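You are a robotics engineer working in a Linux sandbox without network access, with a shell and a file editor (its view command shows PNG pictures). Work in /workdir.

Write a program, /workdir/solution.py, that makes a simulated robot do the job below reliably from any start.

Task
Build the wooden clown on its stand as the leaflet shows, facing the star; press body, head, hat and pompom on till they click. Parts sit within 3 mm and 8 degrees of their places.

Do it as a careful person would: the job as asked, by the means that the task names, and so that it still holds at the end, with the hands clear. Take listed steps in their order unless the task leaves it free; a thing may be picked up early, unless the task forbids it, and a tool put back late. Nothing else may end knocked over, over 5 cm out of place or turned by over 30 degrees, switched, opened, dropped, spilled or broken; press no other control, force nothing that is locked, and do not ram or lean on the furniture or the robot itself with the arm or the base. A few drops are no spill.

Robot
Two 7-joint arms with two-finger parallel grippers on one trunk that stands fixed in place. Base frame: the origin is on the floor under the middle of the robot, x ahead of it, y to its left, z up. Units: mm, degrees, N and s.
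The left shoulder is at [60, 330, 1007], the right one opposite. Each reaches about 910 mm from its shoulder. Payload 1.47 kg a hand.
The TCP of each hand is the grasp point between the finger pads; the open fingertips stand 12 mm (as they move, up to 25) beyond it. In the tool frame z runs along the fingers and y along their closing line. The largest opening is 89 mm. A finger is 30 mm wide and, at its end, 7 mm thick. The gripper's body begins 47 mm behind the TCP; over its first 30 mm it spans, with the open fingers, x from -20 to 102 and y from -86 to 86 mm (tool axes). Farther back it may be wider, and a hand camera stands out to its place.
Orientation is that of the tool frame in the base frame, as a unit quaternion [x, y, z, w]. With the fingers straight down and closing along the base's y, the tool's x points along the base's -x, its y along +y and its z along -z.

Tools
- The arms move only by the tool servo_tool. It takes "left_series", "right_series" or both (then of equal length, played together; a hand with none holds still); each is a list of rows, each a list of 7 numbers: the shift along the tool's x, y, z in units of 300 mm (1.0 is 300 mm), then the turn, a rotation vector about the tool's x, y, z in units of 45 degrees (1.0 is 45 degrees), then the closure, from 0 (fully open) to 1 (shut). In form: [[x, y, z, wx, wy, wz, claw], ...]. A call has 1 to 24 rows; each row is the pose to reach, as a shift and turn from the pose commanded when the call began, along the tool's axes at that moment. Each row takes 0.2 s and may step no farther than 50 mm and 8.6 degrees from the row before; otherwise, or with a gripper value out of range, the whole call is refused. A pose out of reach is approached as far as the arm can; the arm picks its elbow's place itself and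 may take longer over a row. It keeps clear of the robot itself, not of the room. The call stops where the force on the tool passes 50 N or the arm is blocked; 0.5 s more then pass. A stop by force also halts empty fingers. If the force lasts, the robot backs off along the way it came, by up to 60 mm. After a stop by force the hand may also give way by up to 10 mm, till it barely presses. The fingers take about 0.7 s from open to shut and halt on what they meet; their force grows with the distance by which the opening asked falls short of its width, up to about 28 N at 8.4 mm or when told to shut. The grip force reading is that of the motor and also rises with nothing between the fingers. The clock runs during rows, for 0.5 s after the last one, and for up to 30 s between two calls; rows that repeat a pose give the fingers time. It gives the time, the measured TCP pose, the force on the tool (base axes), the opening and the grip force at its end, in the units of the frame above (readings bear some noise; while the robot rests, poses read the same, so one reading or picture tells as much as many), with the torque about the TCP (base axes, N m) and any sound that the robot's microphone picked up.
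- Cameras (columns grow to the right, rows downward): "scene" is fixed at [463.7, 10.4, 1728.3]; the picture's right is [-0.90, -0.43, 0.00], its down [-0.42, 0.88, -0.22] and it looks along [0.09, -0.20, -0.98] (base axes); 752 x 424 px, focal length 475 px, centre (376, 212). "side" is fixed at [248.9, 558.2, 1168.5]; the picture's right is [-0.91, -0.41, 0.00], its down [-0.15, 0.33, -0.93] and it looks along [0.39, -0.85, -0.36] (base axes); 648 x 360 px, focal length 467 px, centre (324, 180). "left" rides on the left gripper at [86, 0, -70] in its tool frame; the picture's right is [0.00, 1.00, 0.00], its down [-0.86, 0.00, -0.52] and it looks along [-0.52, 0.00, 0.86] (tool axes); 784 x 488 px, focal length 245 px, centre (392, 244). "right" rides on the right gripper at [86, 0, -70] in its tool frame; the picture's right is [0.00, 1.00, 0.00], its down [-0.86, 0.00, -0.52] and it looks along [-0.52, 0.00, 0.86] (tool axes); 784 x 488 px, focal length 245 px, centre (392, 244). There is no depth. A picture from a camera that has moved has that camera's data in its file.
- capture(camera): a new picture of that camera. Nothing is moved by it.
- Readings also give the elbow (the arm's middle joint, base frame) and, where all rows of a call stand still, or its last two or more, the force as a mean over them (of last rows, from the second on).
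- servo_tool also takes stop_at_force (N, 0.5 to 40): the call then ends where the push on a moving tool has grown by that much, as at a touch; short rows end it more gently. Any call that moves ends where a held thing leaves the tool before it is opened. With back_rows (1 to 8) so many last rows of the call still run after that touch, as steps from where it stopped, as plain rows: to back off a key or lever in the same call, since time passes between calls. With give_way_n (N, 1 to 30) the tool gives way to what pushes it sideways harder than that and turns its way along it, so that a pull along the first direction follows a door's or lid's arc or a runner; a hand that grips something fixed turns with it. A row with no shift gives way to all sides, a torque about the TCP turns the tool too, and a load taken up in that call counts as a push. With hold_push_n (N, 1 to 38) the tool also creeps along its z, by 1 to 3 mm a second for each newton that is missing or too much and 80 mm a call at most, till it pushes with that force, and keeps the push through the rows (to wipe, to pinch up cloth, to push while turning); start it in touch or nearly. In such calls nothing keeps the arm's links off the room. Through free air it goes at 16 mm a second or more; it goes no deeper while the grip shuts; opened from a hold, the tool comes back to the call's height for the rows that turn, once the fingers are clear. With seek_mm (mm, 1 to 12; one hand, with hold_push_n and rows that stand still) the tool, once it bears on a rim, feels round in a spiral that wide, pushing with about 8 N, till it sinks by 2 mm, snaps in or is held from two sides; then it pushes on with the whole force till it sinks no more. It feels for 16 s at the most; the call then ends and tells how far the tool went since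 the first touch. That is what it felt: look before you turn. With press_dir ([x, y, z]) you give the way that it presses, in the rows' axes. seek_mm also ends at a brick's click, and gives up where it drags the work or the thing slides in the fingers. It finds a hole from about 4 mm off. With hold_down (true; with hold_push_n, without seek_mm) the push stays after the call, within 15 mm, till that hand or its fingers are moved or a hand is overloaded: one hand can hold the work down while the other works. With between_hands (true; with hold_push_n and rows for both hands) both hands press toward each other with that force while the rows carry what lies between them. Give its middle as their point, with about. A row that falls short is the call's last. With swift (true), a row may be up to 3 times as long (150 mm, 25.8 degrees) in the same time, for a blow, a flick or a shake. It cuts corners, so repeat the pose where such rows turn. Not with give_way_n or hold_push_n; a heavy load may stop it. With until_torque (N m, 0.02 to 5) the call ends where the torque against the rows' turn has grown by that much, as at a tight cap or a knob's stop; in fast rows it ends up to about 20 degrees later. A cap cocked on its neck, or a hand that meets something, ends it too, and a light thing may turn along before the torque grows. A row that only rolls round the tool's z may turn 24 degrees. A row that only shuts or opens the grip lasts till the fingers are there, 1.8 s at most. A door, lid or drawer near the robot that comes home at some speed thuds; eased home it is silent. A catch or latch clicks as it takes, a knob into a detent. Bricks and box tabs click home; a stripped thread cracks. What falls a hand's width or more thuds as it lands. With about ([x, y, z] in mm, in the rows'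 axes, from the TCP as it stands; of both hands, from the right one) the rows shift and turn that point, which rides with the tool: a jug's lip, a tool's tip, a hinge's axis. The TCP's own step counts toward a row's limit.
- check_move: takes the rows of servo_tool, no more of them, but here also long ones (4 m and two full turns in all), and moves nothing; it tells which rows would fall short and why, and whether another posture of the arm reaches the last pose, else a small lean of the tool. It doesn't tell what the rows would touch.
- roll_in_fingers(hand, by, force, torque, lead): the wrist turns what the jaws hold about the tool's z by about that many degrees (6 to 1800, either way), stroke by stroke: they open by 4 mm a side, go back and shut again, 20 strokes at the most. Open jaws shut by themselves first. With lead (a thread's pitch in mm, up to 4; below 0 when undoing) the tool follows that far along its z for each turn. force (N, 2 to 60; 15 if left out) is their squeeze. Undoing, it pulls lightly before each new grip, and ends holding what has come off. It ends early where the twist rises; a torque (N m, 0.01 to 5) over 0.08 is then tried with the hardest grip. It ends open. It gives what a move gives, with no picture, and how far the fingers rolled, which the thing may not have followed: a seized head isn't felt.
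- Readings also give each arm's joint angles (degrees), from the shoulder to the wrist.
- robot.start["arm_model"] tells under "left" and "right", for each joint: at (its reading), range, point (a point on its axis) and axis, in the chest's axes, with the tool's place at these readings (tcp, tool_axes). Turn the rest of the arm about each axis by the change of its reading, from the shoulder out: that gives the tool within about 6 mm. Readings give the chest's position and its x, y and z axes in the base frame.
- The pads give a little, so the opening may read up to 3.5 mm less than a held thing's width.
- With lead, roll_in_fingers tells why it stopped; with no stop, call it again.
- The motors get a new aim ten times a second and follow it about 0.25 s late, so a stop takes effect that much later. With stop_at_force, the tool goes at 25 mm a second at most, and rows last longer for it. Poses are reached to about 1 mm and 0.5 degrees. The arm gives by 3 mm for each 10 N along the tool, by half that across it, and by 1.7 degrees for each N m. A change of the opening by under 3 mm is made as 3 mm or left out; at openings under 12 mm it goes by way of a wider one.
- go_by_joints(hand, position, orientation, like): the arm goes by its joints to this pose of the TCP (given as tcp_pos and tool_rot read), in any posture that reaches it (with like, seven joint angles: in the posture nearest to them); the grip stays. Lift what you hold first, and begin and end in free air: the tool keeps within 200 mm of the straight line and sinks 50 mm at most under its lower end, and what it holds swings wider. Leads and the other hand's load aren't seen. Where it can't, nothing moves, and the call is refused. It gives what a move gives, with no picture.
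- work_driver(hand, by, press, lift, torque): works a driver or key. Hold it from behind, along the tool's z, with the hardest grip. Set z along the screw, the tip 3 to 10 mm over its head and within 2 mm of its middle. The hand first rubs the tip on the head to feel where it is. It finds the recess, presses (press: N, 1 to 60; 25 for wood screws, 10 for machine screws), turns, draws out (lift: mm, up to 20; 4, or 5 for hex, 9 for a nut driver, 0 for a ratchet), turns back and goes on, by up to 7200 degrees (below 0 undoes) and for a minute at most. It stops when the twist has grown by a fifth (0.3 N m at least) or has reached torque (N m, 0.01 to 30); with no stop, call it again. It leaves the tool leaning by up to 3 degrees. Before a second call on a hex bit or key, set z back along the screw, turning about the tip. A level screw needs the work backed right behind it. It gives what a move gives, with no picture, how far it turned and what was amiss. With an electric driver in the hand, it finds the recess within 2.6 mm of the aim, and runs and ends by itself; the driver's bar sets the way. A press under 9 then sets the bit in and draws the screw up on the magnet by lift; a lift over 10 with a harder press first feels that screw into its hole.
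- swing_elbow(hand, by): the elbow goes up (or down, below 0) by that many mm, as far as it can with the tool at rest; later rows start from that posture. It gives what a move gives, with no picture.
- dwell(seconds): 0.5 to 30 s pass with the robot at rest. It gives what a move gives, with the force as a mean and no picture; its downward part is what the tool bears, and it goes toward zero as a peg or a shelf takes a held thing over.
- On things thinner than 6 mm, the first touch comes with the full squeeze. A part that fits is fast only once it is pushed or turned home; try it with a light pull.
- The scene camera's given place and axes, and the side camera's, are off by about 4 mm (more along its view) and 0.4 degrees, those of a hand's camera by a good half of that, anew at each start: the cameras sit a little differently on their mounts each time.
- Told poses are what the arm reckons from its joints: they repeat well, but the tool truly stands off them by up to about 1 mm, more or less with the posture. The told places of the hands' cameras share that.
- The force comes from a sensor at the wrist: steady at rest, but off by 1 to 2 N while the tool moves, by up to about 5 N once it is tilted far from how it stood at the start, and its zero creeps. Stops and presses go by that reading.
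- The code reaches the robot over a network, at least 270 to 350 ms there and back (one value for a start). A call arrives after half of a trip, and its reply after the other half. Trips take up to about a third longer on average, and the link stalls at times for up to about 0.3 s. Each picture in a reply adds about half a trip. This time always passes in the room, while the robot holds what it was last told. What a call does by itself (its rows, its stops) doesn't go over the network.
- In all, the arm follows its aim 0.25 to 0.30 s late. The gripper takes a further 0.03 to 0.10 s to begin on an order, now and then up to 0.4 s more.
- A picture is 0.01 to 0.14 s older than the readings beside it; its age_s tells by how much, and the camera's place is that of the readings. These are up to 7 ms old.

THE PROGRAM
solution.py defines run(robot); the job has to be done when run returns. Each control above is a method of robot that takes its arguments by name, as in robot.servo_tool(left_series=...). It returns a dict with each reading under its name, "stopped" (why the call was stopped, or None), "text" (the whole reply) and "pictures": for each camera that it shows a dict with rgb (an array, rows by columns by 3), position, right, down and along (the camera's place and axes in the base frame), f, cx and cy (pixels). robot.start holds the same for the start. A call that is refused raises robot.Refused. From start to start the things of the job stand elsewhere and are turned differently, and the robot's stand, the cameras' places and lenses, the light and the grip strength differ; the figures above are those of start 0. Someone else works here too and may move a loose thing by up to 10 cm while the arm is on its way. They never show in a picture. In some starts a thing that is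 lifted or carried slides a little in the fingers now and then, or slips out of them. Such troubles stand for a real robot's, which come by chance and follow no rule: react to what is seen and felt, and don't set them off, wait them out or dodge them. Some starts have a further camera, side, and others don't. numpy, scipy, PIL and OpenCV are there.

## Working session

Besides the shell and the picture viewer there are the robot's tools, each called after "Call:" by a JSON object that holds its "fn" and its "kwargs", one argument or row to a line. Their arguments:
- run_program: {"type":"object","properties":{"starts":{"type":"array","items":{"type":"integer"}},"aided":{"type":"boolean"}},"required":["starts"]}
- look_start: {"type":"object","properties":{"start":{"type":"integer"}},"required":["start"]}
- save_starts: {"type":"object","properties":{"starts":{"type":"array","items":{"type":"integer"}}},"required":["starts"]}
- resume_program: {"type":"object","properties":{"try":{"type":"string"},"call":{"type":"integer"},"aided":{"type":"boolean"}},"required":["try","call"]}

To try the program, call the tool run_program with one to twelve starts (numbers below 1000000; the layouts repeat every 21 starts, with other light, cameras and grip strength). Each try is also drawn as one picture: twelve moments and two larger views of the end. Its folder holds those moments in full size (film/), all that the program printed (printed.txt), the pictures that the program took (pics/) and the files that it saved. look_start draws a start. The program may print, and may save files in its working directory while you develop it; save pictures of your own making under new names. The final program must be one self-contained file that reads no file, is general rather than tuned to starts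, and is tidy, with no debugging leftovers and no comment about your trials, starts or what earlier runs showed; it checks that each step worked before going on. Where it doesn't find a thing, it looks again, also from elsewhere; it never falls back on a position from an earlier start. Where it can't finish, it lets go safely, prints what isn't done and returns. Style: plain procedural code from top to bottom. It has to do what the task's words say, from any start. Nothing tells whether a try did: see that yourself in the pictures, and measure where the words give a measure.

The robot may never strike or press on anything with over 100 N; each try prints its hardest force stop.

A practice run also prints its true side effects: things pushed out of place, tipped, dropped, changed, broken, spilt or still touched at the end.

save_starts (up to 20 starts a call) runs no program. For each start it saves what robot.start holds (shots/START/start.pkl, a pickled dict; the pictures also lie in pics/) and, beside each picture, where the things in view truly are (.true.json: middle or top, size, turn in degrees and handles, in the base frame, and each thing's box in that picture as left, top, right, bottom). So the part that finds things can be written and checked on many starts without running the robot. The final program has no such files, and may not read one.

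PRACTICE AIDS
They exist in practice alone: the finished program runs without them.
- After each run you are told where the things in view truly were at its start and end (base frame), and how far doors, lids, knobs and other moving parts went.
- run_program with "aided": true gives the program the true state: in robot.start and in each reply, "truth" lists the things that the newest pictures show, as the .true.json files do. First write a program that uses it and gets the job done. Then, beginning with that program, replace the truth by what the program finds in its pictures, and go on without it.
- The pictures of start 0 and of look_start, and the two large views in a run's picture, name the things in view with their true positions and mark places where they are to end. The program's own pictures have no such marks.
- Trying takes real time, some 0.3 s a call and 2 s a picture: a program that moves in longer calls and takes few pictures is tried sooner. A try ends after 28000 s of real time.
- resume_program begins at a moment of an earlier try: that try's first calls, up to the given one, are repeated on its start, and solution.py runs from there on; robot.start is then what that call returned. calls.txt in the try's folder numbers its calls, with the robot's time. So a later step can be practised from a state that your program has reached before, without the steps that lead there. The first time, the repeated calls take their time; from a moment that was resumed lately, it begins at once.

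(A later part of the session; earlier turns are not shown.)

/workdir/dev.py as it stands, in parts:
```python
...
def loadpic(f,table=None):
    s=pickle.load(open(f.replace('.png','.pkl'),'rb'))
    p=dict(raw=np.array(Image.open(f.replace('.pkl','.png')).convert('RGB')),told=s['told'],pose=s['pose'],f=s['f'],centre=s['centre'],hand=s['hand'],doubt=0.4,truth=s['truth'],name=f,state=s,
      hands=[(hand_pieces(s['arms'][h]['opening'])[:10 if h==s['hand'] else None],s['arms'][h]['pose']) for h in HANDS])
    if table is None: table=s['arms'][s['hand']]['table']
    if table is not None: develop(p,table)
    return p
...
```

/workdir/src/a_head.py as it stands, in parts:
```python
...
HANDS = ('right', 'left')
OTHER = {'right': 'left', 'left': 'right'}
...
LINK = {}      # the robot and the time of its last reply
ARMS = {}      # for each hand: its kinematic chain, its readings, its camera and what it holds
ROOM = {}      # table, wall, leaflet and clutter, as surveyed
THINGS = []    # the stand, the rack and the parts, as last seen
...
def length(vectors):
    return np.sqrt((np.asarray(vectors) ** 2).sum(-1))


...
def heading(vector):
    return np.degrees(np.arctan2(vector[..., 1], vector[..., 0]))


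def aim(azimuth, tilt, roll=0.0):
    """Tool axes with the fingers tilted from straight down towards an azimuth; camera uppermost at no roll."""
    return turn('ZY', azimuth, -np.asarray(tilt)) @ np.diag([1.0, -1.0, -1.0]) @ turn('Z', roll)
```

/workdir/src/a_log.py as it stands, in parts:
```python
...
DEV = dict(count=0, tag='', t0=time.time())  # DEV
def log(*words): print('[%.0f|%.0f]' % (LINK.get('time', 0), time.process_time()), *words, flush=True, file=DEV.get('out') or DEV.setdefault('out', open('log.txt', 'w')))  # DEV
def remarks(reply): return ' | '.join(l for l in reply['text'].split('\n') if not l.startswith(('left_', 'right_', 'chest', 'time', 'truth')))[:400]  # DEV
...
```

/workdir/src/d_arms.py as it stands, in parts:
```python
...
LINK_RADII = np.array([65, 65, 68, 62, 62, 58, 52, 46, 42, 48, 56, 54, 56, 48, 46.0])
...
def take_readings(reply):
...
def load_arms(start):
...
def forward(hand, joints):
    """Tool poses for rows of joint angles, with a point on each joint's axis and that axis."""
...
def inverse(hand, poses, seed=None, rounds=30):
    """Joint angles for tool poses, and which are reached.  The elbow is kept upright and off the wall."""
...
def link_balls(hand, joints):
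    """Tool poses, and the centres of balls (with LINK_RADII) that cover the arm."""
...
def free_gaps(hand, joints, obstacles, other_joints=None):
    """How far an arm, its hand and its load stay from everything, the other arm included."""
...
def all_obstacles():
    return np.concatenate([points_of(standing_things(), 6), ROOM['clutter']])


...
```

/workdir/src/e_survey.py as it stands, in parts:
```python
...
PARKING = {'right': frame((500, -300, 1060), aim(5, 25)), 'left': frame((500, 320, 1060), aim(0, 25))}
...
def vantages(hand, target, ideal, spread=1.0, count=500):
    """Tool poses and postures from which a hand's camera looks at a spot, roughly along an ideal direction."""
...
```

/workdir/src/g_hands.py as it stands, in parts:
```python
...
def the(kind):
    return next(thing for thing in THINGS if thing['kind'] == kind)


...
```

```bash
cd /workdir; grep -v -E "\] (hop|picture|  candidate|glide)" runs/010_start12/log.txt | cut -c1-330 | head -120
```

```text
[91|31] room 490.0 -588.0 856.0 clutter 6160 found 17 [('rack', 2.0), ('stand', 1.52), ('balloon', 1.95), ('body', 1.64), ('head', 1.65), ('ruff', 1.72), ('hair', 1.95), ('hat', 1.35), ('shoe', 1.83), ('shoe', 1.75), ('arm', 1.74), ('arm', 1.74), ('bead', 1.24), ('bead', 1.16), ('frill', 1.39), ('frill', 1.21), ('pompom', 1.78)]
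[91|33] plan shoe right total 2.5 first 1.1 then mount grips 432 30
[91|33] == shoe pick right tilt 30 width 40.5
[127|33] still there? shoe score 1.59 support 0.88 moved [-0.8  0.4  0. ] [ 0.  -0.   0.1] <err [-0.4  1.3 -0.7] tilt 0/0 yaw 0>
[135|33] hold shoe support 0.90 shift [ 0.7 -0.1 -0.6] turn [ 0.3 -2.6  0.2] spread [0.32, 0.33, 0.73, 1.71, 1.6, 0.75] <err [0.1 0.8 0.1] tilt 3/0 yaw 0> []
[135|33] plan shoe right total 1.8 first 0.0 then mount grips 433 1
[135|33] == shoe mount right tilt 33 width 40.5
[143|34] still there? stand score 1.25 support 0.90 moved [-0.5  0.5  0. ] [ 0.  0. -0.] <err [-0.2  1.2 -0.4] tilt 0/0 yaw 0>
[160|36] hold shoe support 0.78 shift [-0.5  0.   0.6] turn [-0.3  2.7 -0.9] spread [0.27, 0.31, 0.3, 0.67, 0.43, 0.66] <err [ 0.2  1.4 -0.3] tilt 3/3 yaw 1> [('stand', np.float64(0.95), '<err [-0.2  1.1 -0.2] tilt 0/0 yaw 0>')]
[162|36] above <err [-0.1  1.5 -0.5] tilt 0/1 yaw 1> <err [-0.2  1.1 -0.2] tilt 0/0 yaw 0>
[167|36] descended shoe short 0.9 of 60.000000000000114 F [-0.2  0.2  0.6]
[171|36] placed shoe support 0.82 off [ 0.3 -0.3  0.5] [0.5 0.6 0.9] <err [-0.4  1.3 -0.1] tilt 1/0 yaw 1> stand moved [ 0.2 -0.3  0.1] TRUE [-14. -10.  21.] size [23.0, 41.0, 13.0] tilt 0 yaw 0
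[171|48] plan shoe right total 10.6 first 1.1 then set down grips 432 130
[171|48] == shoe pick right tilt 30 width 20.7
[204|48] still there? shoe score 1.52 support 0.81 moved [-0.7  0.6 -0. ] [-0.   0.  -1.4] <err [ 0.   1.4 -0.8] tilt 0/0 yaw -1>
[212|49] hold shoe support 0.91 shift [0.4 0.1 0.1] turn [-1.3 -2.3 -0.3] spread [0.34, 0.3, 0.71, 2.27, 2.23, 0.84] <err [-0.8  1.6  0.2] tilt 3/0 yaw 0> []
[212|60] plan shoe right total 14.6 first 0.0 then pass grips 433 129
[212|60] == shoe pass left tilt 60 width 22.4
[212|63] meeting [616.5 103.  843.9] cost 2.8 153 tools [array([-0.1,  0.9, -0.4]), array([-0.4, -0.4, -0.8])]
[242|64] hold shoe support 0.91 shift [ 0.9  0.2 -0.8] turn [0.4 2.1 0.2] spread [0.36, 0.36, 0.7, 1.3, 1.63, 0.98] <err [-0.6  1.6  0.9] tilt 40/41 yaw 0> []
[242|64] SETBACK the shoe has slid in the fingers
[242|76] plan shoe right total 17.6 first 0.0 then pass grips 433 133
[242|76] == shoe pass left tilt 60 width 22.4
[242|79] meeting [591.4  77.8 829.8] cost 4.3 144 tools [array([-0.1,  0.8, -0.5]), array([ 0.1, -0.5, -0.8])]
[271|79] hold shoe support 0.86 shift [-0.6 -0.   0.6] turn [-0.3 -1.   0. ] spread [0.26, 0.33, 0.55, 1.6, 1.73, 0.81] <err [-0.7  1.1 -0.2] tilt 27/28 yaw -0> []
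[271|79] taker sees [ 0.1  0.1 -0. ]
[281|80] hold shoe support 0.87 shift [ 0.9 -0.1 -0.1] turn [ 0.5  2.2 -0.5] spread [0.28, 0.77, 0.34, 0.61, 1.49, 0.81] <err [0.3 1.5 0.2] tilt 29/28 yaw 0> []
[281|91] plan shoe left total 18.6 first 0.0 then pass grips 433 121
[281|91] == shoe pass right tilt 120 width 20.7
[281|94] meeting [598.4 -34.7 907.4] cost 8.7 75 tools [array([-0.1,  1. ,  0.1]), array([ 0. , -1. , -0.1])]
[318|95] hold shoe support 0.83 shift [-1.   0.1  0.6] turn [-0.1  1.5 -0.3] spread [0.79, 1.04, 0.72, 1.16, 1.46, 1.0] <err [ 0.1  0.3 -0.8] tilt 120/119 yaw -0> []
[318|95] taker sees [-0.8 -0.2 -0.2]
[329|95] hold shoe support 0.88 shift [-0.8 -0.1  0.6] turn [ 0.8 -0.8 -0.5] spread [0.63, 0.94, 0.59, 1.33, 1.24, 1.09] <err [0.3 1.8 0.5] tilt 121/119 yaw -2> []
[329|106] plan shoe right total 10.6 first 0.0 then pass grips 433 129
[329|106] == shoe pass left tilt 30 width 22.4
[329|109] meeting [ 633.5 -137.5  850.9] cost 4.0 94 tools [array([-0.3,  0.9, -0.2]), array([ 0.1, -1. , -0.2])]
[366|110] hold shoe support 0.86 shift [ 0.2  0.2 -0.6] turn [-1.2 -1.1  0. ] spread [0.42, 0.45, 0.61, 0.86, 0.83, 1.38] <err [-0.1  0.7  1.2] tilt 50/50 yaw 0> []
[366|110] taker sees [ 0.6 -0.  -0.5]
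[377|110] hold shoe support 0.86 shift [ 0.5 -0.  -0.4] turn [0.5 1.2 0.1] spread [0.27, 0.4, 0.4, 1.11, 0.7, 1.3] <err [ 0.3  1.4 -0. ] tilt 51/50 yaw 0> []
[377|111] plan shoe left total 2.4 first 0.0 then mount grips 433 1
[377|111] == shoe mount left tilt 29 width 22.4
[395|111] still there? stand score 1.29 support 0.92 moved [ 0.6 -0.9 -0. ] [ 0.  -0.   0.2] <err [ 0.5 -0.  -0.1] tilt 0/0 yaw 0>
[395|112] hold shoe support 0.85 shift [ 1.8 -0.1 -2.7] turn [2.9 7.9 0.7] spread [0.31, 0.27, 0.67, 2.06, 1.14, 1.0] <err [1.  0.7 3.5] tilt 8/1 yaw 1> [('stand', np.float64(0.93), '<err [ 0.6 -0.1 -0.1] tilt 0/0 yaw 0>')]
[398|112] above <err [1.5 0.9 3.7] tilt 0/8 yaw 1> <err [ 0.6 -0.1 -0.1] tilt 0/0 yaw 0>
[402|112] descended shoe short 0.5 of 38.00000037473001 F [0.1 0.8 0. ]
[405|112] placed shoe support 0.87 off [0.4 0.1 1.5] [ 0.3  0.  11.2] <err [0.9 0.3 0.9] tilt 0/0 yaw -1> stand moved [-0.8 -0.3 -0.1] TRUE [17.2 -9.7 21. ] size [23.0, 41.0, 13.0] tilt 0 yaw 13
[405|115] plan frill right total 1.8 first 1.3 then mount grips 78 12
[405|115] == frill pick right tilt 60 width 25.8
[421|115] still there? frill score 1.36 support 0.79 moved [-0.4  0.7 -0. ] [-0.   0.   0.2] <err [-0.3  1.8 -0.1] tilt 0/0 yaw 0>
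[429|115] hold frill support 0.79 shift [ 1.7 -0.  -1.1] turn [ 0.  -3.3 -0.1] spread [0.59, 0.31, 1.81, 3.16, 3.41, 3.81] <err [-1.6  0.9  2.2] tilt 3/0 yaw 0> []
[429|115] plan frill right total 1.1 first 0.0 then mount grips 79 1
[429|115] == frill mount right tilt 63 width 25.8
[432|116] refused right [ 98.3  40.7 -64.4 127.8  45.9 -13.3   7.2] [ 41.7  27.2 -23.4 120.4  63.1  16.6 -53.8] it found no way there; nothing moved
[477|116] SETBACK the right arm does not arrive
[477|116] plan frill right total 1.1 first 0.0 then mount grips 79 1
[477|116] == frill mount right tilt 63 width 25.8
[480|116] still there? stand score 1.10 support 0.85 moved [-0.8  0.5  0. ] [ 0.  -0.  -0.1] <err [-0.1  1.  -0.2] tilt 0/0 yaw 0>
[494|117] hold frill support 0.70 shift [-0.4 -0.   1.2] turn [0.7 9.3 1.3] spread [0.29, 0.31, 0.34, 1.25, 1.72, 3.74] <err [-0.1  1.3  1.4] tilt 9/3 yaw 0> [('stand', np.float64(0.94), '<err [ 0.3  0.9 -0.2] tilt 0/0 yaw 1>')]
[499|118] above <err [0.8 1.2 1.1] tilt 0/7 yaw 0> <err [ 0.3  0.9 -0.2] tilt 0/0 yaw 1>
[503|118] descended frill short 2.5 of 47.0 F [-0.9 -0.3  3.4]
[506|118] placed frill support 0.86 off [ 0.3  0.6 -0.4] [-0.7  0.4 -0.2] <err [-0.   0.9 -0.2] tilt 1/0 yaw 0> stand moved [ 0.1 -0.2 -0. ] TRUE [15.  1. 31.] size [26.0, 26.0, 8.0] tilt 0 yaw 92
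[506|119] plan frill right total 1.8 first 1.2 then mount grips 78 12
[506|119] == frill pick right tilt 15 width 25.8
[524|119] still there? frill score 1.31 support 0.84 moved [-0.1  0.6 -0. ] [ 0.  -0.   0.2] <err [-0.1  1.3 -0. ] tilt 0/0 yaw 0>
[532|120] hold frill support 0.58 shift [ 0.6 -0.  -0.1] turn [-0.3  0.9  0.1] spread [1.06, 0.85, 1.94, 3.85, 3.92, 3.94] <err [ 0.1  0.9 -0.1] tilt 1/0 yaw 0> []
[532|120] plan frill right total 0.4 first 0.0 then mount grips 79 1
[532|120] == frill mount right tilt 14 width 25.8
[541|120] still there? stand score 1.33 support 0.93 moved [0.1 0.2 0. ] [-0.   0.   0.1] <err [ 0.4  0.9 -0.2] tilt 0/0 yaw -0>
[562|122] hold frill support 0.69 shift [-0.5  0.   0.5] turn [-0.3  0.3  0.6] spread [0.32, 0.4, 0.36, 1.56, 2.02, 3.89] <err [-0.4  1.3  0.3] tilt 0/1 yaw 0> [('stand', np.float64(0.97), '<err [ 0.5  0.8 -0.3] tilt 0/0 yaw -0>')]
[565|122] above <err [ 0.5  1.2 -0.8] tilt 0/1 yaw 0> <err [ 0.5  0.8 -0.3] tilt 0/0 yaw -0>
[570|122] descended frill short 0.7 of 47.0 F [-0.2  0.   2.2]
[574|122] placed frill support 0.89 off [ 0.4  0.8 -0.9] [-0.5  0.7 -0. ] <err [ 0.3  0.5 -0.8] tilt 1/0 yaw 0> stand moved [-0.1  0.2 -0.1] TRUE [-15.   -0.3  31. ] size [26.0, 26.0, 8.0] tilt 0 yaw -6
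[574|125] plan bead right total 1.2 first 0.7 then mount grips 104 14
[574|125] == bead pick right tilt 15 width 25.6
[594|125] still there? bead score 1.35 support 0.68 moved [-0.3  0.1 -0. ] [-0.  -0.  -0.4] <err [-0.   0.4 -0.3] tilt 0/0 yaw 0>
[602|126] hold bead support 0.71 shift [ 0.1 -0.  -0.1] turn [0.1 0.3 0.2] spread [0.33, 0.56, 0.77, 1.44, 1.55, 3.39] <err [-0.7  0.6  0. ] tilt 0/0 yaw 0> []
[602|126] plan bead right total 0.5 first 0.0 then mount grips 105 1
[602|126] == bead mount right tilt 15 width 25.6
[614|126] still there? stand score 1.30 support 0.90 moved [ 0.3 -0.3  0. ] [ 0.   0.  -0.1] <err [-0.3  0.7 -0.3] tilt 0/0 yaw 1>
[634|128] hold bead support 0.82 shift [ 0.  -0.1  0.1] turn [0.2 0.3 0.2] spread [0.27, 0.33, 0.27, 0.44, 0.6, 3.01] <err [ 0.4  1.3 -0.1] tilt 0/0 yaw 0> [('stand', np.float64(0.88), '<err [-0.4  0.6 -0.3] tilt 0/0 yaw 1>')]
[639|128] above <err [ 0.2  0.2 -0.5] tilt 0/1 yaw 0> <err [-0.4  0.6 -0.3] tilt 0/0 yaw 1>
[642|128] descended bead short 0.4 of 39.0 F [ 0.2 -0.1  0.6]
[646|129] placed bead support 0.81 off [-0.  -0.3 -0. ] [-0.1 -0.1  0.2] <err [-0.3  1.  -0.1] tilt 0/0 yaw 0> stand moved [-0.4  0.6  0. ] TRUE [-15.   -0.3  47. ] size [26.0, 26.0, 24.0] tilt 0 yaw -159
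[646|130] plan bead right total 1.2 first 0.7 then mount grips 104 14
[646|130] == bead pick right tilt 15 width 25.6
[669|130] still there? bead score 1.24 support 0.64 moved [-0.6  0.6 -0. ] [-0.   0.  -0.5] <err [-0.7  0.6 -0.2] tilt 0/0 yaw 0>
[677|131] hold bead support 0.71 shift [ 0.3 -0.1 -0.4] turn [ 0.2 -0.4  0.2] spread [0.42, 0.49, 0.72, 1.46, 1.51, 3.34] <err [-0.7  1.3  0.3] tilt 0/0 yaw 0> []
[677|131] plan bead right total 0.6 first 0.0 then mount grips 105 1
[677|131] == bead mount right tilt 15 width 25.6
[686|131] still there? stand score 1.23 support 0.90 moved [-0.1 -0.   0. ] [-0.  -0.   0.1] <err [-0.9  1.1 -0.3] tilt 0/0 yaw 1>
[702|132] hold bead support 0.80 shift [-0.1 -0.1  0.3] turn [-0.1  0.3  0.3] spread [0.27, 0.35, 0.28, 0.61, 0.86, 3.16] <err [-0.1  1.3 -0.2] tilt 0/0 yaw 0> [('stand', np.float64(0.91), '<err [-0.8  0.8 -0.3] tilt 0/0 yaw 1>')]
[707|132] above <err [ 0.1  0.6 -0.1] tilt 1/1 yaw 0> <err [-0.8  0.8 -0.3] tilt 0/0 yaw 1>
[711|132] descended bead short 0.4 of 39.0 F [-0.1 -0.1  0.2]
[714|133] placed bead support 0.79 off [-0.4 -0.3 -0.2] [-0.5 -0.3  0.2] <err [-0.3  1.4 -0.2] tilt 1/0 yaw 0> stand moved [-0.2  0.1 -0. ] TRUE [15.   0.3 47. ] size [26.0, 26.0, 24.0] tilt 0 yaw -60
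[714|139] plan body right total 9.6 first 0.8 then set down grips 378 129
[714|139] == body pick right tilt 60 width 58.4
[743|140] still there? body score 1.67 support 0.96 moved [-0.3  0.4 -0.1] [-0.1 -0.5 -0.1] <err [ 0.2  0.6 -0.6] tilt 90/90 yaw -0>
[750|140] hold body support 0.15 shift [ 1.2 -0.1  2.9] turn [  5.2 -13.4   1.1] spread [0.69, 0.5, 1.98, 3.35, 3.93, 1.25] <err [-17.1   8.2  38.1] tilt 77/91 yaw 11> []
[750|146] plan body right total 8.4 first 0.0 then set down grips 379 108
[750|146] == body set down right tilt 18 width 58.4
[758|146] SETBACK the body slipped out of the right hand
[770|147] found again body [ 684.9 -466.7  759. ] score 1.70 <err [0.1 0.8 0.1] tilt 90/90 yaw 0>
[785|148] inspected body score 1.57 <err [0.1 0.5 0.3] tilt 90/90 yaw 0>
[785|155] plan body right total 9.7 first 1.9 then set down grips 378 119
[785|155] == body pick right tilt 31 width 58.4
[807|155] still there? body score 1.47 support 0.94 moved [ 0.3  0.2 -0.2] [0.6 0.2 0.1] <err [0.4 0.7 0.3] tilt 89/90 yaw 0>
[815|155] hold body support 0.84 shift [-0.3  0.1  0.2] turn [ 0.1 -0.1 -0.3] spread [0.4, 0.33, 0.33, 0.28, 0.25, 0.18] <err [0.2 0.7 0.9] tilt 90/90 yaw -0> []
[815|160] plan body right total 7.7 first 0.0 then set down grips 379 114
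[815|160] == body set down right tilt 59 width 58.4
[830|161] hold body support 0.88 shift [ 0.1  0.  -0.1] turn [ 0.   0.  -0.1] spread [0.32, 0.27, 0.44, 0.17, 0.21, 0.27] <err [-0.4  1.1  0.4] tilt 0/1 yaw 0> []
[840|161] still there? body score 1.45 support 0.96 moved [-0.7  0.5 -0. ] [-0.  -0.  -0.1] <err [ 0.3  0.5 -0.6] tilt 0/0 yaw -0>
[858|162] inspected body score 1.59 <err [-0.1  0.7  0.3] tilt 0/0 yaw -0>
[858|162] plan body right total 0.4 first 0.4 then mount grips 378 52
[858|162] == body pick right tilt 45 width 37.6
[871|163] still there? body score 1.33 support 0.93 moved [-0.1 -0.3 -0. ] [-0.   0.  -0.1] <err [-0.2  0.4  0.2] tilt 0/0 yaw -0>
[880|163] hold body support 0.82 shift [-0.   0.1  0.5] turn [ 0.1 -0.1 -0.4] spread [0.27, 0.32, 0.48, 0.17, 0.18, 0.31] <err [-0.4  1.6 -0.3] tilt 0/0 yaw 0> []
[880|163] plan body right total 0.0 first 0.0 then mount grips 379 1
[880|163] == body mount right tilt 45 width 37.6
[892|163] still there? stand score 1.07 support 0.84 moved [0.4 0.3 0. ] [0.  0.  0.1] <err [ 0.4  1.2 -0.2] tilt 0/0 yaw 1>
[911|164] hold body support 0.86 shift [-0.2  0.   0.1] turn [ 0.1 -0.   0.2] spread [0.25, 0.29, 0.26, 0.11, 0.13, 0.26] <err [ 0.   0.8 -0.1] tilt 0/0 yaw 0> [('stand', np.float64(0.84), '<err [ 0.3  0.8 -0.2] tilt 0/0 yaw 0>')]
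```

View /workdir/runs/010_start12/film.png

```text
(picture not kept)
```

```bash
cd /workdir; awk -F'[[|]' '$2>=911' runs/010_start12/log.txt | grep -v -E "\] (hop|picture|  candidate)" | cut -c1-260 | awk -F'[[|]' '$2<945 || !/glide/' | head -64; echo; awk -F'[[|]' '$2>=429 && $2<=445' runs/010_start12/log.txt | cut -c1-200 | head -12;  awk -F'[[|]' '$2>=743 && $2<=758' runs/010_start12/log.txt | cut -c1-200 | grep -E "glide|hop"
```

```text
[911|164] hold body support 0.86 shift [-0.2  0.   0.1] turn [ 0.1 -0.   0.2] spread [0.25, 0.29, 0.26, 0.11, 0.13, 0.26] <err [ 0.   0.8 -0.1] tilt 0/0 yaw 0> [('stand', np.float64(0.84), '<err [ 0.3  0.8 -0.2] tilt 0/0 yaw 0>')]
[914|164] glide right [ 699.1 -151.7  854.9] err [ 0.1 -0.2 -0. ] F [-0.6  0.1 -0.7] w 37.4 None right joints allow a turn about the tool's z of: [290.0, -110.0]
[914|165] above <err [ 0.3  0.7 -0.3] tilt 0/0 yaw 0> <err [ 0.3  0.8 -0.2] tilt 0/0 yaw 0>
[916|165] glide right [ 699.6 -151.6  837.8] err [ 0.6 -0.1  1.9] F [-0.6 -0.1  2.4] w 37.4 None right joints allow a turn about the tool's z of: [290.0, -110.0]
[916|165] descended body short 1.9 of 15.0 F [-0.6 -0.1  2.4]
[918|165] glide right [ 699.9 -151.3  837.7] err [ 0.3 -0.4  2.1] F [-3.  -1.5  6.3] w 37.4 None right joints allow a turn about the tool's z of: [290.0, -110.0]
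[919|165] glide right [ 699.8 -151.2  837.6] err [-0.1 -0.6  2.1] F [-2.7 -1.8  8.7] w 37.4 None right joints allow a turn about the tool's z of: [290.0, -110.0]
[920|165] glide right [ 700.7 -150.7  837.7] err [ 0.9 -0.2  2.3] F [-5.4 -3.  12.4] w 37.4 None right joints allow a turn about the tool's z of: [290.0, -110.0]
[921|165] glide right [ 700.8 -150.5  837.6] err [ 0.1 -0.5  2.1] F [-6.1 -3.6 14.8] w 37.4 None right joints allow a turn about the tool's z of: [290.0, -110.0]
[922|165] glide right [ 701.3 -150.2  837.2] err [ 0.5 -0.4  1.8] F [-6.4 -3.7 17.4] w 37.4 None right joints allow a turn about the tool's z of: [290.0, -110.0]
[923|165] glide right [ 701.3 -150.4  836.1] err [-0.  -0.9  1.1] F [-7.3 -4.7 19. ] w 37.4 None right joints allow a turn about the tool's z of: [290.0, -110.0] | heard: snap
[924|165] glide right [ 701.4 -149.6  834.4] err [0.1 0.1 0.5] F [-7.5 -5.4 20.2] w 37.4 None right joints allow a turn about the tool's z of: [290.0, -110.0]
[925|165] glide right [ 701.9 -148.9  832. ] err [ 0.5 -0.  -0.2] F [-7.1 -5.7 20.1] w 37.1 None right joints allow a turn about the tool's z of: [290.0, -110.0]
[926|165] glide right [ 702.4 -148.   830.2] err [0.5 0.2 0.4] F [-7.5 -5.9 20.6] w 37.1 None right joints allow a turn about the tool's z of: [290.0, -110.0]
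[927|165] glide right [ 702.4 -147.6  829.1] err [-0.  -0.3  1.1] F [-6.4 -4.9 21.2] w 37.1 None right joints allow a turn about the tool's z of: [290.0, -110.0]
[928|165] glide right [ 702.7 -146.8  826.7] err [ 0.3  0.1 -0.2] F [-6.3 -5.4 20.6] w 37.1 None right joints allow a turn about the tool's z of: [290.0, -110.0]
[930|165] glide right [ 703.  -146.   824.5] err [0.3 0.1 0. ] F [-5.9 -4.9 20.6] w 37.1 None right joints allow a turn about the tool's z of: [290.0, -110.0]
[931|165] glide right [ 703.1 -145.1  822. ] err [ 0.1  0.2 -0.3] F [-6.1 -5.5 20.6] w 37.1 None right joints allow a turn about the tool's z of: [290.0, -110.0]
[932|165] glide right [ 703.3 -144.3  819.7] err [ 0.2  0.1 -0.1] F [-4.2 -5.  20.5] w 37.1 None right joints allow a turn about the tool's z of: [290.0, -110.0]
[933|165] glide right [ 703.3 -144.2  819.6] err [ 0.   0.1 -2.1] F [-2.2 -4.1 17.5] w 37.1 None right joints allow a turn about the tool's z of: [290.0, -110.0]
[936|165] glide right [ 703.2 -144.1  818.5] err [-0.1  0.1 -1.1] F [ 0.4  0.2 -0.2] w 45.7 None right joints allow a turn about the tool's z of: [290.0, -110.0]
[938|165] glide right [ 697.8 -173.1  837.2] err [ -4.6   3.1 -12.8] F [-0.3  0.2 -0.6] w 45.7 None right joints allow a turn about the tool's z of: [290.0, -110.0]
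[938|165] placed body support 0.82 off [-0.1 -0.3  0.7] [ 0.   0.2 -0.1] <err [-0.9  0.3  0.6] tilt 0/0 yaw -0> stand moved [3.2 1.5 0.1] TRUE [ 0.  0. 97.] size [57.0, 38.0, 76.0] tilt 0 yaw 0
[965|166] inspected arm score 1.53 <err [0.4 2.5 1.6] tilt 68/67 yaw 2>
[965|167] plan arm left total 2.1 first 1.0 then mount grips 3444 32
[965|167] == arm pick left tilt 41 width 13.6
[979|168] still there? arm score 1.54 support 0.81 moved [ 0.6 -1.  -0.1] [ 0.2  0.4 -0.4] <err [1.  1.4 1.5] tilt 67/67 yaw 1>
[987|168] hold arm support 0.66 shift [-1.1  0.1  1.6] turn [ 1.1  0.8 -0.6] spread [0.35, 0.31, 1.07, 3.44, 2.91, 0.62] <err [ 0.8  1.2 -0.8] tilt 67/68 yaw 3> []
[987|168] plan arm left total 1.1 first 0.0 then mount grips 3399 1
[987|168] == arm mount left tilt 73 width 13.6
[987|168] refused left [ 56.1  55.7 -12.   68.8 -38.   56.8 104.5] [ 56.2  48.3 -11.4  67.2 -36.6  63.9  98.5] it found no way there; nothing moved
[992|168] refused left [ 56.3  49.5 -11.7  67.1 -36.4  63.1  99. ] [ 56.3  48.9 -11.6  67.2 -36.5  63.5  98.7] it found no way there; nothing moved
[992|168] refused left [ 56.3  49.5 -11.7  67.1 -36.4  63.1  99. ] [ 56.3  49.2 -11.6  67.1 -36.4  63.3  98.9] it found no way there; nothing moved
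[994|168] refused left [ 56.3  49.4 -11.7  67.  -36.4  63.1  98.8] [ 56.3  49.3 -11.7  67.  -36.4  63.2  98.8] it found no way there; nothing moved
[994|168] SETBACK the left arm finds no way: it found no way there; nothing moved
[994|168] plan arm left total 1.1 first 0.0 then mount grips 3399 1
[994|168] == arm mount left tilt 73 width 13.6
[1001|169] still there? stand score 1.24 support 0.87 moved [ 0.4 -0.1 -0. ] [0.  0.  0.1] <err [-0.1  0.2 -0.1] tilt 0/0 yaw 0>
[1018|171] hold arm support 0.56 shift [ 1.   0.2 -1.1] turn [-0.3 -0.1 -3.4] spread [0.54, 0.35, 0.32, 0.69, 2.92, 1.15] <err [ 0.2 -0.3  0.9] tilt 3/4 yaw 0> [('stand', np.float64(0.94), '<err [-0.1  0.4  0. ] tilt 0/0 yaw 0>'), ('body', np.float64(0.83), '<
[1023|171] above <err [-0.8 -1.   0.3] tilt 0/4 yaw 0> <err [ 0.   0.6 -0.1] tilt 0/0 yaw -1>
[1025|171] descended arm short 0.7 of 9.0 F [ 0.7  0.6 -1.1]
[1029|171] placed arm support 0.81 off [ 0.6  0.5 -1.3] [-0.   3.1 -0.9] <err [-0.8 -1.   1. ] tilt 3/6 yaw 0> stand moved [-0.4  0.4  0.1] TRUE [ 37.    0.6 100. ] size [52.0, 16.0, 25.0] tilt 6 yaw -1
[1060|173] inspected arm score 1.50 <err [-0.9  1.4  1.3] tilt 66/67 yaw 1>
[1060|175] plan arm right total 10.8 first 1.5 then pass grips 3444 125
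[1060|175] == arm pick right tilt 16 width 15.0
[1071|175] still there? arm score 1.60 support 0.89 moved [-0. -0.  0.] [0.1 0.3 0.8] <err [-0.9  1.4  1.4] tilt 65/67 yaw 2>
[1079|175] hold arm support 0.81 shift [-0.2  0.6  1.3] turn [ 0.5 -2.8 -1.7] spread [0.92, 1.45, 1.6, 2.81, 2.56, 0.88] <err [-1.5  1.2 -1.8] tilt 65/92 yaw 2> []
[1079|178] plan arm right total 9.4 first 0.0 then pass grips 3445 122
[1079|178] == arm pass left tilt 60 width 13.6
[1079|181] meeting [ 629.  -241.5  829.4] cost 5.4 75 tools [array([-0.3,  0.6, -0.7]), array([ 0.4, -0.8, -0.5])]
[1098|181] hold arm support 0.71 shift [ 0.6  0.5 -0.2] turn [ 0.9  1.3 -1.6] spread [0.35, 0.72, 0.36, 1.97, 2.47, 1.6] <err [-1.4  3.1  0.6] tilt 27/43 yaw 3> []
[1098|181] taker sees [-0.3  0.1  0.3]
[1108|181] hold arm support 0.65 shift [-1.1 -0.   2. ] turn [10.5 -9.4  8.8] spread [0.58, 0.48, 0.36, 1.17, 1.73, 1.67] <err [-1.8  3.6  0.8] tilt 41/52 yaw 7> []
[1108|182] plan arm left total 0.4 first 0.0 then mount grips 3407 1
[1108|182] == arm mount left tilt 55 width 13.6
[1122|182] still there? stand score 1.20 support 0.86 moved [ 0.5 -0.1  0. ] [0.  0.  0.1] <err [0.  0.7 0.1] tilt 0/0 yaw 0>
[1140|184] hold arm support 0.73 shift [-1.1 -0.1  2.1] turn [13.2  2.4 10.3] spread [0.35, 0.3, 0.34, 0.53, 1.12, 0.69] <err [0.2 2.  0.8] tilt 17/19 yaw 2> [('stand', np.float64(0.91), '<err [-0.   0.8  0.1] tilt 0/0 yaw 0>'), ('body', np.float64(0.82), '<er
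[1145|184] above <err [0.  2.  1.7] tilt 0/4 yaw 1> <err [-0.2  0.8  0.4] tilt 0/0 yaw -0>
[1148|184] descended arm short 0.5 of 8.999999999999886 F [ 0.   0.6 -0.4]
[1151|184] placed arm support 0.83 off [ 0.7  0.5 -0.3] [-0.2  2.8 -1.4] <err [-0.1  1.3  2. ] tilt 3/6 yaw 1> stand moved [ 0.5 -0.4 -0. ] TRUE [-38.    0.3 100. ] size [52.0, 16.0, 25.0] tilt 6 yaw 178
[1151|185] plan ruff right total 1.0 first 1.0 then mount grips 78 12
[1151|185] == ruff pick right tilt 45 width 53.0
[1170|186] still there? ruff score 1.69 support 0.96 moved [-0.3 -0.  -0. ] [-0.   0.   0.2] <err [ 0.5  1.  -0.1] tilt 0/0 yaw 0>
[1178|186] hold ruff support 0.83 shift [ 0.1 -0.1  1. ] turn [-0.   1.  -0.7] spread [0.34, 0.29, 0.97, 2.45, 2.41, 3.32] <err [ 0.7  0.6 -0.5] tilt 1/0 yaw 0> []

[429|115] glide right [636.8 -49.6 802.3] err [0.1 0.1 0.2] F [-0.1 -0.2  0.3] w 25.6 None right joints allow a turn about the tool's z of: [280.0, -340.0]
[429|115] picture p044 right frill pick
[429|115] hold frill support 0.79 shift [ 1.7 -0.  -1.1] turn [ 0.  -3.3 -0.1] spread [0.59, 0.31, 1.81, 3.16, 3.41, 3.81] <err [-1.6  0.9  2.2] tilt 3/0 yaw 0> []
[429|115] plan frill right total 1.1 first 0.0 then mount grips 79 1
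[429|115] == frill mount right tilt 63 width 25.8
[432|116] hop right [611.1 -62.6 952.4] q [ 98.  41. -64. 128.  47. -14.   6.] dq [ 0. -0. -0.  0. -1.  0.  1.] None
[432|116] refused right [ 98.3  40.7 -64.4 127.8  45.9 -13.3   7.2] [ 41.7  27.2 -23.4 120.4  63.1  16.6 -53.8] it found no way there; nothing moved
[434|116] hop right [ 618.7 -145.7  832.9] q [ 70.  34. -44. 124.  55.   2. -23.] dq [-1. -1.  1.  0. -1. -1.  1.] None
[436|116] hop right [ 613.5 -162.3  804. ] q [ 52.  29. -30. 122.  59.  10. -41.] dq [-2. -1.  3.  0. -3. -1.  2.] None
[438|116] hop right [ 629.9 -163.2  851.5] q [ 17.  21.  -5. 118.  68.  28. -77.] dq [-2. -0.  2.  0. -1. -0.  0.] None
[439|116] hop right [ 648.2 -167.4  917.8] q [  0.  17.   7. 115.  74.  37. -96.] dq [ 0. -0. -0. -0. -0.  0.  0.] None
[440|116] hop right [ 657.  -171.9  958.9] q [  -7.   15.   12.  114.   77.   42. -105.] dq [ 0. -0. -0.  0. -0. -0.  0.] None
[745|140] glide right [ 634.2 -440.9  782.6] err [-0.4 -0.5 -0.2] F [-0.1  0.   0. ] w 79.9 None right joints allow a turn about the tool's z of: [280.0, -310.0]
[747|140] glide right [ 660.1 -453.3  765.8] err [ 0.1 -0.2 -0.3] F [-0.3 -0.6  0.2] w 79.9 None right joints allow a turn about the tool's z of: [280.0, -310.0]
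[748|140] glide right [ 660.  -453.1  766.1] err [-0.1  0.2  0.3] F [-0.5 -0.7  0.1] w 57.2 None right joints allow a turn about the tool's z of: [280.0, -310.0]
[750|140] glide right [ 660.2 -453.4  801.1] err [ 0.2 -0.3  0. ] F [ 0.1 -0.1 -0.4] w 27.7 stopped in row 5 (right hand): the held thing left the tool; the commanded pose is now the measured one righ
[758|146] hop right [ 659.7 -453.6  840.5] q [  9.  36. -10. 129.  30. -43.  -3.] dq [-0.  0. -0.  0. -0. -0.  0.] None
```

```bash
cd /workdir; grep -n -i -E "refus" runs/010_start12/calls.txt | cut -c1-200 | head -20; awk '$1>=536 && $1<=544' runs/010_start12/calls.txt | cut -c1-160; tail -32 runs/010_start12/log.txt | grep -v plan | cut -c1-200 | head -16; head -5 runs/010_start12/calls.txt | cut -c1-200; grep -E " (91[0-9]|98[0-9])\.[0-9]" runs/010_start12/calls.txt | cut -c1-120
```

```text
536 953.1 s go_by_joints
537 954.6 s go_by_joints
538 956.0 s dwell
539 956.4 s capture
540 958.0 s go_by_joints
541 960.2 s go_by_joints
542 962.5 s go_by_joints
543 963.8 s go_by_joints
544 965.1 s dwell
[1202|188] hop left [ 459.8 -132.   785.1] q [ 56.  32. -12. 117. -55.  -2.  67.] dq [ 0.  0. -0.  0.  1.  0. -1.] None
[1202|188] refused left [ 55.9  32.3 -12.5 117.2 -53.6  -1.4  65.7] [ 81.1  30.2 -29.3 105.6 -98.4  57.6  83.9] it found no way there; nothing moved
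[1205|188] hop left [516.8 -92.6 826.7] q [ 68.  31. -21. 111. -76.  28.  75.] dq [-1. -0.  1.  0. -0.  0. -0.] None
[1207|188] hop left [552.5 -88.9 897.5] q [ 74.  31. -25. 108. -87.  43.  79.] dq [ 0. -0. -0.  0. -0. -0. -0.] None
[1207|188] refused left [ 74.5  30.6 -25.  108.6 -87.5  42.6  79.1] [ 77.8  30.4 -27.2 107.1 -93.   50.1  81.5] it found no way there; nothing moved
[1208|188] hop left [559.8 -90.4 920.5] q [ 76.  31. -26. 108. -90.  46.  80.] dq [-0. -0.  0.  0. -0. -0. -0.] None
[1208|188] refused left [ 76.   30.3 -25.9 108.  -90.3  46.3  80.1] [ 77.3  30.3 -26.8 107.4 -92.3  49.1  81. ] it found no way there; nothing moved
[1210|188] hop left [561.5 -91.1 929.5] q [ 77.  30. -26. 108. -91.  48.  81.] dq [-0. -0.  0.  0. -0. -0.  0.] None
[1211|188] hop left [563.3 -91.6 937.2] q [ 77.  30. -27. 108. -92.  49.  81.] dq [-0. -0. -0.  0. -0. -0.  0.] None
[1211|188] refused left [ 77.   30.2 -26.6 107.6 -92.5  48.9  81.5] [ 77.5  30.2 -26.9 107.3 -93.2  50.   81.8] it found no way there; nothing moved
[1211|188] SETBACK the left arm finds no way: it found no way there; nothing moved
[1211|188] == ruff mount right tilt 44 width 53.0
[1211|188] refused left [ 77.   30.2 -26.6 107.6 -92.5  48.9  81.5] [ 81.1  10.3 -27.9 110.8 -86.9  54.   62.2] it found no way there; nothing moved
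[1211|188] refused left [ 77.   30.2 -26.6 107.6 -92.5  48.9  81.5] [ 79.1  20.3 -27.3 109.2 -89.7  51.5  71.8] it found no way there; nothing moved
[1211|188] refused left [ 77.   30.2 -26.6 107.6 -92.5  48.9  81.5] [ 78.   25.2 -26.9 108.4 -91.1  50.2  76.7] it found no way there; nothing moved
[1211|188] refused left [ 77.   30.2 -26.6 107.6 -92.5  48.9  81.5] [ 77.5  27.7 -26.8 108.  -91.8  49.5  79.1] it found no way there; nothing moved
1 3.1 s go_by_joints
2 5.5 s go_by_joints
3 6.8 s dwell
4 9.3 s go_by_joints
5 11.8 s go_by_joints
504 911.2 s dwell
505 911.5 s capture
506 912.1 s capture
507 914.0 s servo_tool
508 914.3 s capture
509 916.4 s servo_tool
510 917.5 s servo_tool
511 918.7 s servo_tool
512 919.7 s servo_tool
553 980.6 s servo_tool
554 982.9 s servo_tool
555 984.8 s servo_tool
556 986.7 s servo_tool
557 987.0 s capture
558 989.5 s go_by_joints
```

```bash
cd /workdir; cat > /tmp/t8.py <<'E'
exec(open('/workdir/dev.py').read())
import re
run='010_start12'
load_arms(pickle.load(open('/workdir/shots/12/start.pkl','rb')))
ROOM.update(top=740.0, front=490.0, wall=-588.0, leaflet=([0],[856.0]))
q={h:ARMS[h]['joints'] for h in HANDS}
def vec(s): return np.array([float(x) for x in s.split()])
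def chain(h,j):
    p,piv,ax=forward(h,j); P=[piv[0,1],piv[0,3],piv[0,5],p[0,:3,3]-250*p[0,:3,2],p[0,:3,3]-100*p[0,:3,2],p[0,:3,3]]
    return np.concatenate([np.linspace(a,b,20) for a,b in zip(P,P[1:])])
rows=[]
for l in open(f'/workdir/runs/{run}/log.txt'):
    m=re.match(r'\[(\d+)\|\d+\] hop (\w+) \[.*?\] q \[(.*?)\] dq \[(.*?)\]',l); r=re.match(r'\[(\d+)\|\d+\] refused (\w+) \[(.*?)\] \[(.*?)\]',l)
    if not (m or r): continue
    h=(m or r)[2]; j=vec(m[3])+vec(m[4]) if m else vec(r[4])
    a,b=chain(h,j),chain(OTHER[h],q[OTHER[h]]); D=length(a[:,None]-b); i,k=np.unravel_index(D.argmin(),D.shape)
    B=link_balls(h,j)[1][0]; O=link_balls(OTHER[h],q[OTHER[h]])[1][0]
    g=(length(B[:,None]-O)-LINK_RADII[:,None]-LINK_RADII).min()
    rows.append((bool(r),int((m or r)[1]),h,round(D.min()),round(i/20,1),round(k/20,1),round(g),forward(h,j)[1][0,3].round(),j.round()))
    if m: q[h]=j
seen=set()
for r in rows:
    if r[0] and r[1]//5 not in seen: print(*r); seen.add(r[1]//5)
print('accepted, closest'); 
for r in sorted([r for r in rows if not r[0]],key=lambda r:r[6])[:8]: print(*r)
print('accepted, elbow most inward')
for r in sorted([r for r in rows if not r[0]],key=lambda r:abs(r[7][1]))[:8]: print(*r)
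E
python3 /tmp/t8.py
```

```text
True 432 right 506 2.0 5.0 400 [ 206. -228. 1246.] [ 42.  27. -23. 120.  63.  17. -54.]
True 987 left 106 3.0 4.6 57 [ 209.  126. 1164.] [ 56.  48. -11.  67. -37.  64.  98.]
True 992 left 105 3.0 4.7 61 [ 210.  124. 1161.] [ 56.  49. -12.  67. -36.  64.  99.]
True 1202 left 50 5.0 3.6 11 [ 114.  149. 1237.] [ 81.  30. -29. 106. -98.  58.  84.]
True 1207 left 85 5.0 3.8 19 [ 123.  151. 1236.] [ 78.  30. -27. 107. -93.  50.  82.]
True 1211 left 86 5.0 3.8 19 [ 124.  152. 1237.] [ 78.  30. -27. 107. -93.  50.  82.]
accepted, closest
False 1205 left 180 2.5 1.7 15 [ 152.  159. 1233.] [ 67.  31. -20. 111. -76.  28.  75.]
False 1210 left 103 5.0 3.9 21 [ 125.  153. 1237.] [ 77.  30. -26. 108. -91.  48.  81.]
False 1211 left 92 5.0 3.9 21 [ 125.  153. 1237.] [ 77.  30. -27. 108. -92.  49.  81.]
False 1208 left 112 5.0 4.0 24 [ 129.  150. 1234.] [ 76.  31. -26. 108. -90.  46.  80.]
False 1207 left 122 5.0 4.1 25 [ 134.  152. 1234.] [ 74.  31. -25. 108. -87.  43.  79.]
False 696 left 105 4.1 1.8 27 [ 204.  261. 1258.] [ 18.  23.  24. 112.   5.   0.  54.]
False 632 left 79 5.0 5.0 31 [ 168.  103. 1166.] [ 71.  49. -33.  95. -87.  31.  32.]
False 631 left 116 5.0 4.5 40 [ 141.  133. 1215.] [ 76.  37. -36. 108. -92.  33.  34.]
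accepted, elbow most inward
False 158 left 84 5.0 5.0 157 [  83.   34. 1029.] [ 95.  82. -69. 107.  12.  -7. -31.]
False 157 left 102 5.0 4.8 133 [  75.   44. 1088.] [ 97.  71. -73. 110.   8.  -5. -39.]
False 186 left 168 5.0 5.0 204 [   4.   56. 1110.] [112.  67. -76. 130.   9. -11. -37.]
False 561 left 111 5.0 5.0 149 [ 170.   66. 1088.] [ 72.  65. -26.  94.  44. -32.   5.]
False 420 right 417 3.2 5.0 259 [ 139.  -72. 1132.] [ 80.  57. -39. 124.  43. -32.  22.]
False 560 left 91 5.0 5.0 144 [ 160.   72. 1118.] [ 74.  59. -28.  98.  45. -30.   3.]
False 701 left 87 5.0 5.0 101 [ 150.   76. 1134.] [ 79.  58. -50. 101. -14.  -2. -14.]
False 910 left 92 5.0 5.0 149 [ 169.   78. 1121.] [ 71.  58. -23.  87. -96.  64.  55.]
```

View /workdir/start0/pics/000_side.png

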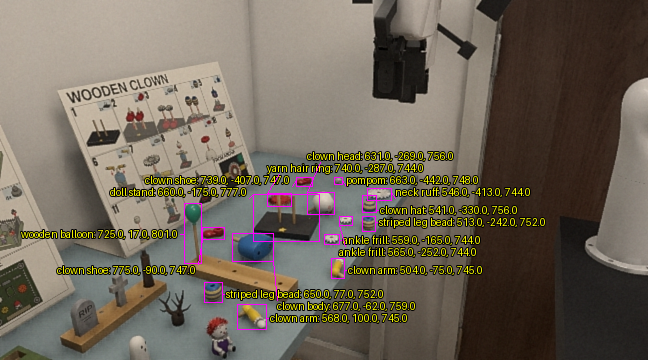

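```bash
cd /workdir; cat > /tmp/x1.py <<'E'
def run(robot):
    LINK['robot']=robot
    def show(tag,r):
        take_readings(r); a=ARMS['right']; print(tag,'t%.1f'%r['time'],a['pose'][:3,3],a['force'],a['opening'],r['right_grasp_force'],r['stopped'],remarks(r).split(']',1)[-1][:200])
    for h in HANDS: ARMS[h]={}
    show('start',robot.start)
    def mv(d,n,claw=1.0,**k):
        s=ARMS['right']['pose'][:3,:3].T@np.array(d,float)
        show(str(d)+str(k),robot.servo_tool(right_series=[[*(s*min(i+1,n)/n/300),0,0,0,claw] for i in range(n+2)],**k))
    mv((0,0,-4),4); show('dwell',robot.dwell(seconds=2))
    mv((0,0,-4),4); mv((0,0,-4),4); mv((0,0,-4),4)
    mv((0,0,0),1,0.45); show('dwell',robot.dwell(seconds=2))
    mv((0,0,1),1,0.45); mv((0,0,5),2,0.45); mv((0,0,10),2,0.45)
E
cat src/a_head.py src/a_log.py src/d_arms.py /tmp/x1.py > solution.py
```

```text
(no output)
```

Call:
{"fn": "resume_program", "kwargs": {
  "try": "010_start12",
  "call": 509
}}

```text
start 12: the program ran to its end; ended at 939 s after 10 calls; force stops 0; side effects: none; picture: runs/011_start12/film.png
truly, at the start (base frame, mm): doll stand middle [700.0, -145.0, 777.0], turned -90.0 degrees; clown shoe middle [776.0, -308.0, 747.0], turned -132.0 degrees; ankle frill middle [650.0, -52.0, 744.0], turned -60.0 degrees; striped leg bead middle [560.0, 121.0, 752.0], turned -8.0 degrees; clown arm middle [613.0, -110.0, 745.0], turned 32.0 degrees; clown shoe middle [805.0, -83.0, 747.0], turned 122.0 degrees; ankle frill middle [565.0, -444.0, 744.0], turned -180.0 degrees; striped leg bead middle [594.0, -215.0, 752.0], turned -74.0 degrees; clown arm middle [747.0, -229.0, 745.0], turned 134.0 degrees; neck ruff middle [626.0, -293.0, 744.0], turned -80.0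 degrees; yarn hair ring middle [798.0, -166.0, 744.0], turned -35.0 degrees; wooden balloon middle [725.0, 17.0, 801.0], turned -90.0 degrees; clown body middle [654.0, -451.0, 759.0], turned -116.0 degrees; clown head middle [560.0, -306.0, 756.0], turned 2.0 degrees; clown hat middle [573.0, -162.0, 756.0], turned 29.0 degrees; pompom middle [693.0, -51.0, 748.0], turned 95.0 degrees
truly, at the end (base frame, mm): doll stand middle [701.0, -145.0, 777.0], turned -91.0 degrees; clown shoe middle [691.0, -130.0, 760.0], turned -91.0 degrees; ankle frill middle [701.0, -160.0, 771.0], turned 1.0 degrees; striped leg bead middle [701.0, -160.0, 787.0], turned -152.0 degrees; clown arm middle [613.0, -110.0, 745.0], turned 32.0 degrees; clown shoe middle [691.0, -162.0, 760.0], turned -79.0 degrees; ankle frill middle [702.0, -130.0, 771.0], turned -98.0 degrees; striped leg bead middle [701.0, -130.0, 787.0], turned 109.0 degrees; clown arm middle [747.0, -229.0, 745.0], turned 134.0 degrees; neck ruff middle [626.0, -293.0, 744.0], turned -80.0 degrees; yarn hair ring middle [798.0, -166.0, 744.0], turned -35.0 degrees; wooden balloon middle [725.0, 17.0, 801.0], turned -90.0 degrees; clown body middle [701.0, -145.0, 837.0], turned -92.0 degrees; clown head middle [560.0, -306.0, 756.0], turned 2.0 degrees; clown hat middle [573.0, -162.0, 756.0], turned 29.0 degrees; pompom middle [693.0, -51.0, 748.0], turned 95.0 degrees
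start t915.9 [ 699.4 -151.8  837.8] [-1.1 -0.3  3.1] 37.4 27.6 None 
(0, 0, -4){} t918.1 [ 699.7 -151.8  837.7] [-3.7 -1.1  7.9] 37.4 28.0 None 
dwell t920.9 [ 699.9 -151.7  837.7] [-3.1 -0.9  7.7] 37.4 28.5 None 
(0, 0, -4){} t923.0 [ 700.1 -151.5  837.7] [-4.1 -1.6 13. ] 37.4 27.8 None 
(0, 0, -4){} t925.2 [ 700.6 -151.3  837.4] [-7.3 -2.5 18.7] 37.4 27.7 None 
(0, 0, -4){} t927.3 [ 700.7 -151.4  835. ] [-7.3 -2.2 21.6] 37.4 27.2 None  | heard: snap
(0, 0, 0){} t930.6 [ 700.5 -151.3  834. ] [-0.1 -0.2 -0.1] 49.3 0.0 None 
dwell t933.5 [ 700.6 -151.3  834.1] [-0.1 -0.2 -0.1] 49.3 0.1 None 
(0, 0, 1){} t935.0 [ 698.9 -151.9  820.2] [-0.1  0.2  0. ] 49.3 0.1 None 
(0, 0, 5){} t936.6 [ 698.8 -151.8  824.7] [ 0.2  0.3 -0.3] 49.3 0.1 None 
(0, 0, 10){} t938.3 [ 699.  -151.5  835.9] [-0.4  0.3 -0.3] 49.3 0.1 None
```

```bash
cd /workdir; cat >> dev.py <<'E'
def restore(run,name):
    """state at a picture"""
    n=int(run.split('start')[-1])%21
    load_arms(pickle.load(open(f'/workdir/shots/{n%20}/start.pkl','rb')))
    s=pickle.load(open(f'/workdir/runs/{run}/{name}.pkl','rb'))
    ROOM.update(s['room'],clutter=np.zeros((0,3))); THINGS[:]=[dict(t) for t in s['things']]
    for h in HANDS:
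        ARMS[h].update({k:v for k,v in s['arms'][h].items() if v is not None}); ARMS[h]['parked']=inverse(h,PARKING[h])[0][0]
        ARMS[h]['load']=None if s['loads'][h] is None else THINGS[s['loads'][h]]
        ARMS[h].setdefault('width',ARMS[h]['opening'])
    DEV['truth']=s['truth']
    return s
def pics(run,*ns): return [loadpic(f'/workdir/runs/{run}/p{n:03d}.png') for n in ns]
E
grep -E "^\[39[0-9]" runs/010_start12/log.txt | grep picture; grep -E "^\[(49[0-9]|48[0-9])" runs/010_start12/log.txt | grep picture;  cat > /tmp/t9.py <<'E'
exec(open('/workdir/dev.py').read())
restore('010_start12','p037')
tip=the('stand')['pose']@np.array([15,0,79,1]); tip=tip[:3]
print(tip, ARMS['left']['pose'][:3,3])
for spread in (1,2,3):
    ideal=aim(heading(tip-ARMS['right']['pivots'][0])-35,70)[:,2]
    poses,joints=vantages('right',tip,ideal,spread)
    g=free_gaps('right',joints,all_obstacles())
    print(len(poses),np.sort(g)[::-1][:20].round())
E
python3 /tmp/t9.py
```

```text
[395|111] picture p038 left shoe mount
[395|112] picture p039 left shoe mount
[398|112] picture p040 right above
[480|116] picture p045 right frill mount
[485|117] picture p046 left frill mount
[494|117] picture p047 left frill mount
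[494|117] picture p048 right frill mount
[499|118] picture p049 left above
[ 699.96 -159.15  819.33] [ 624.28 -108.19  839.73]
270 [60. 48. 43. 37. 36. 30. 30. 29. 28. 28. 28. 28. 27. 27. 26. 26. 26. 26. 24. 24.]
238 [60. 60. 60. 58. 57. 55. 54. 53. 51. 49. 48. 46. 45. 45. 42. 40. 40. 37. 36. 36.]
192 [60. 60. 60. 60. 60. 60. 60. 60. 60. 60. 60. 60. 60. 60. 60. 56. 55. 52. 51. 50.]
```

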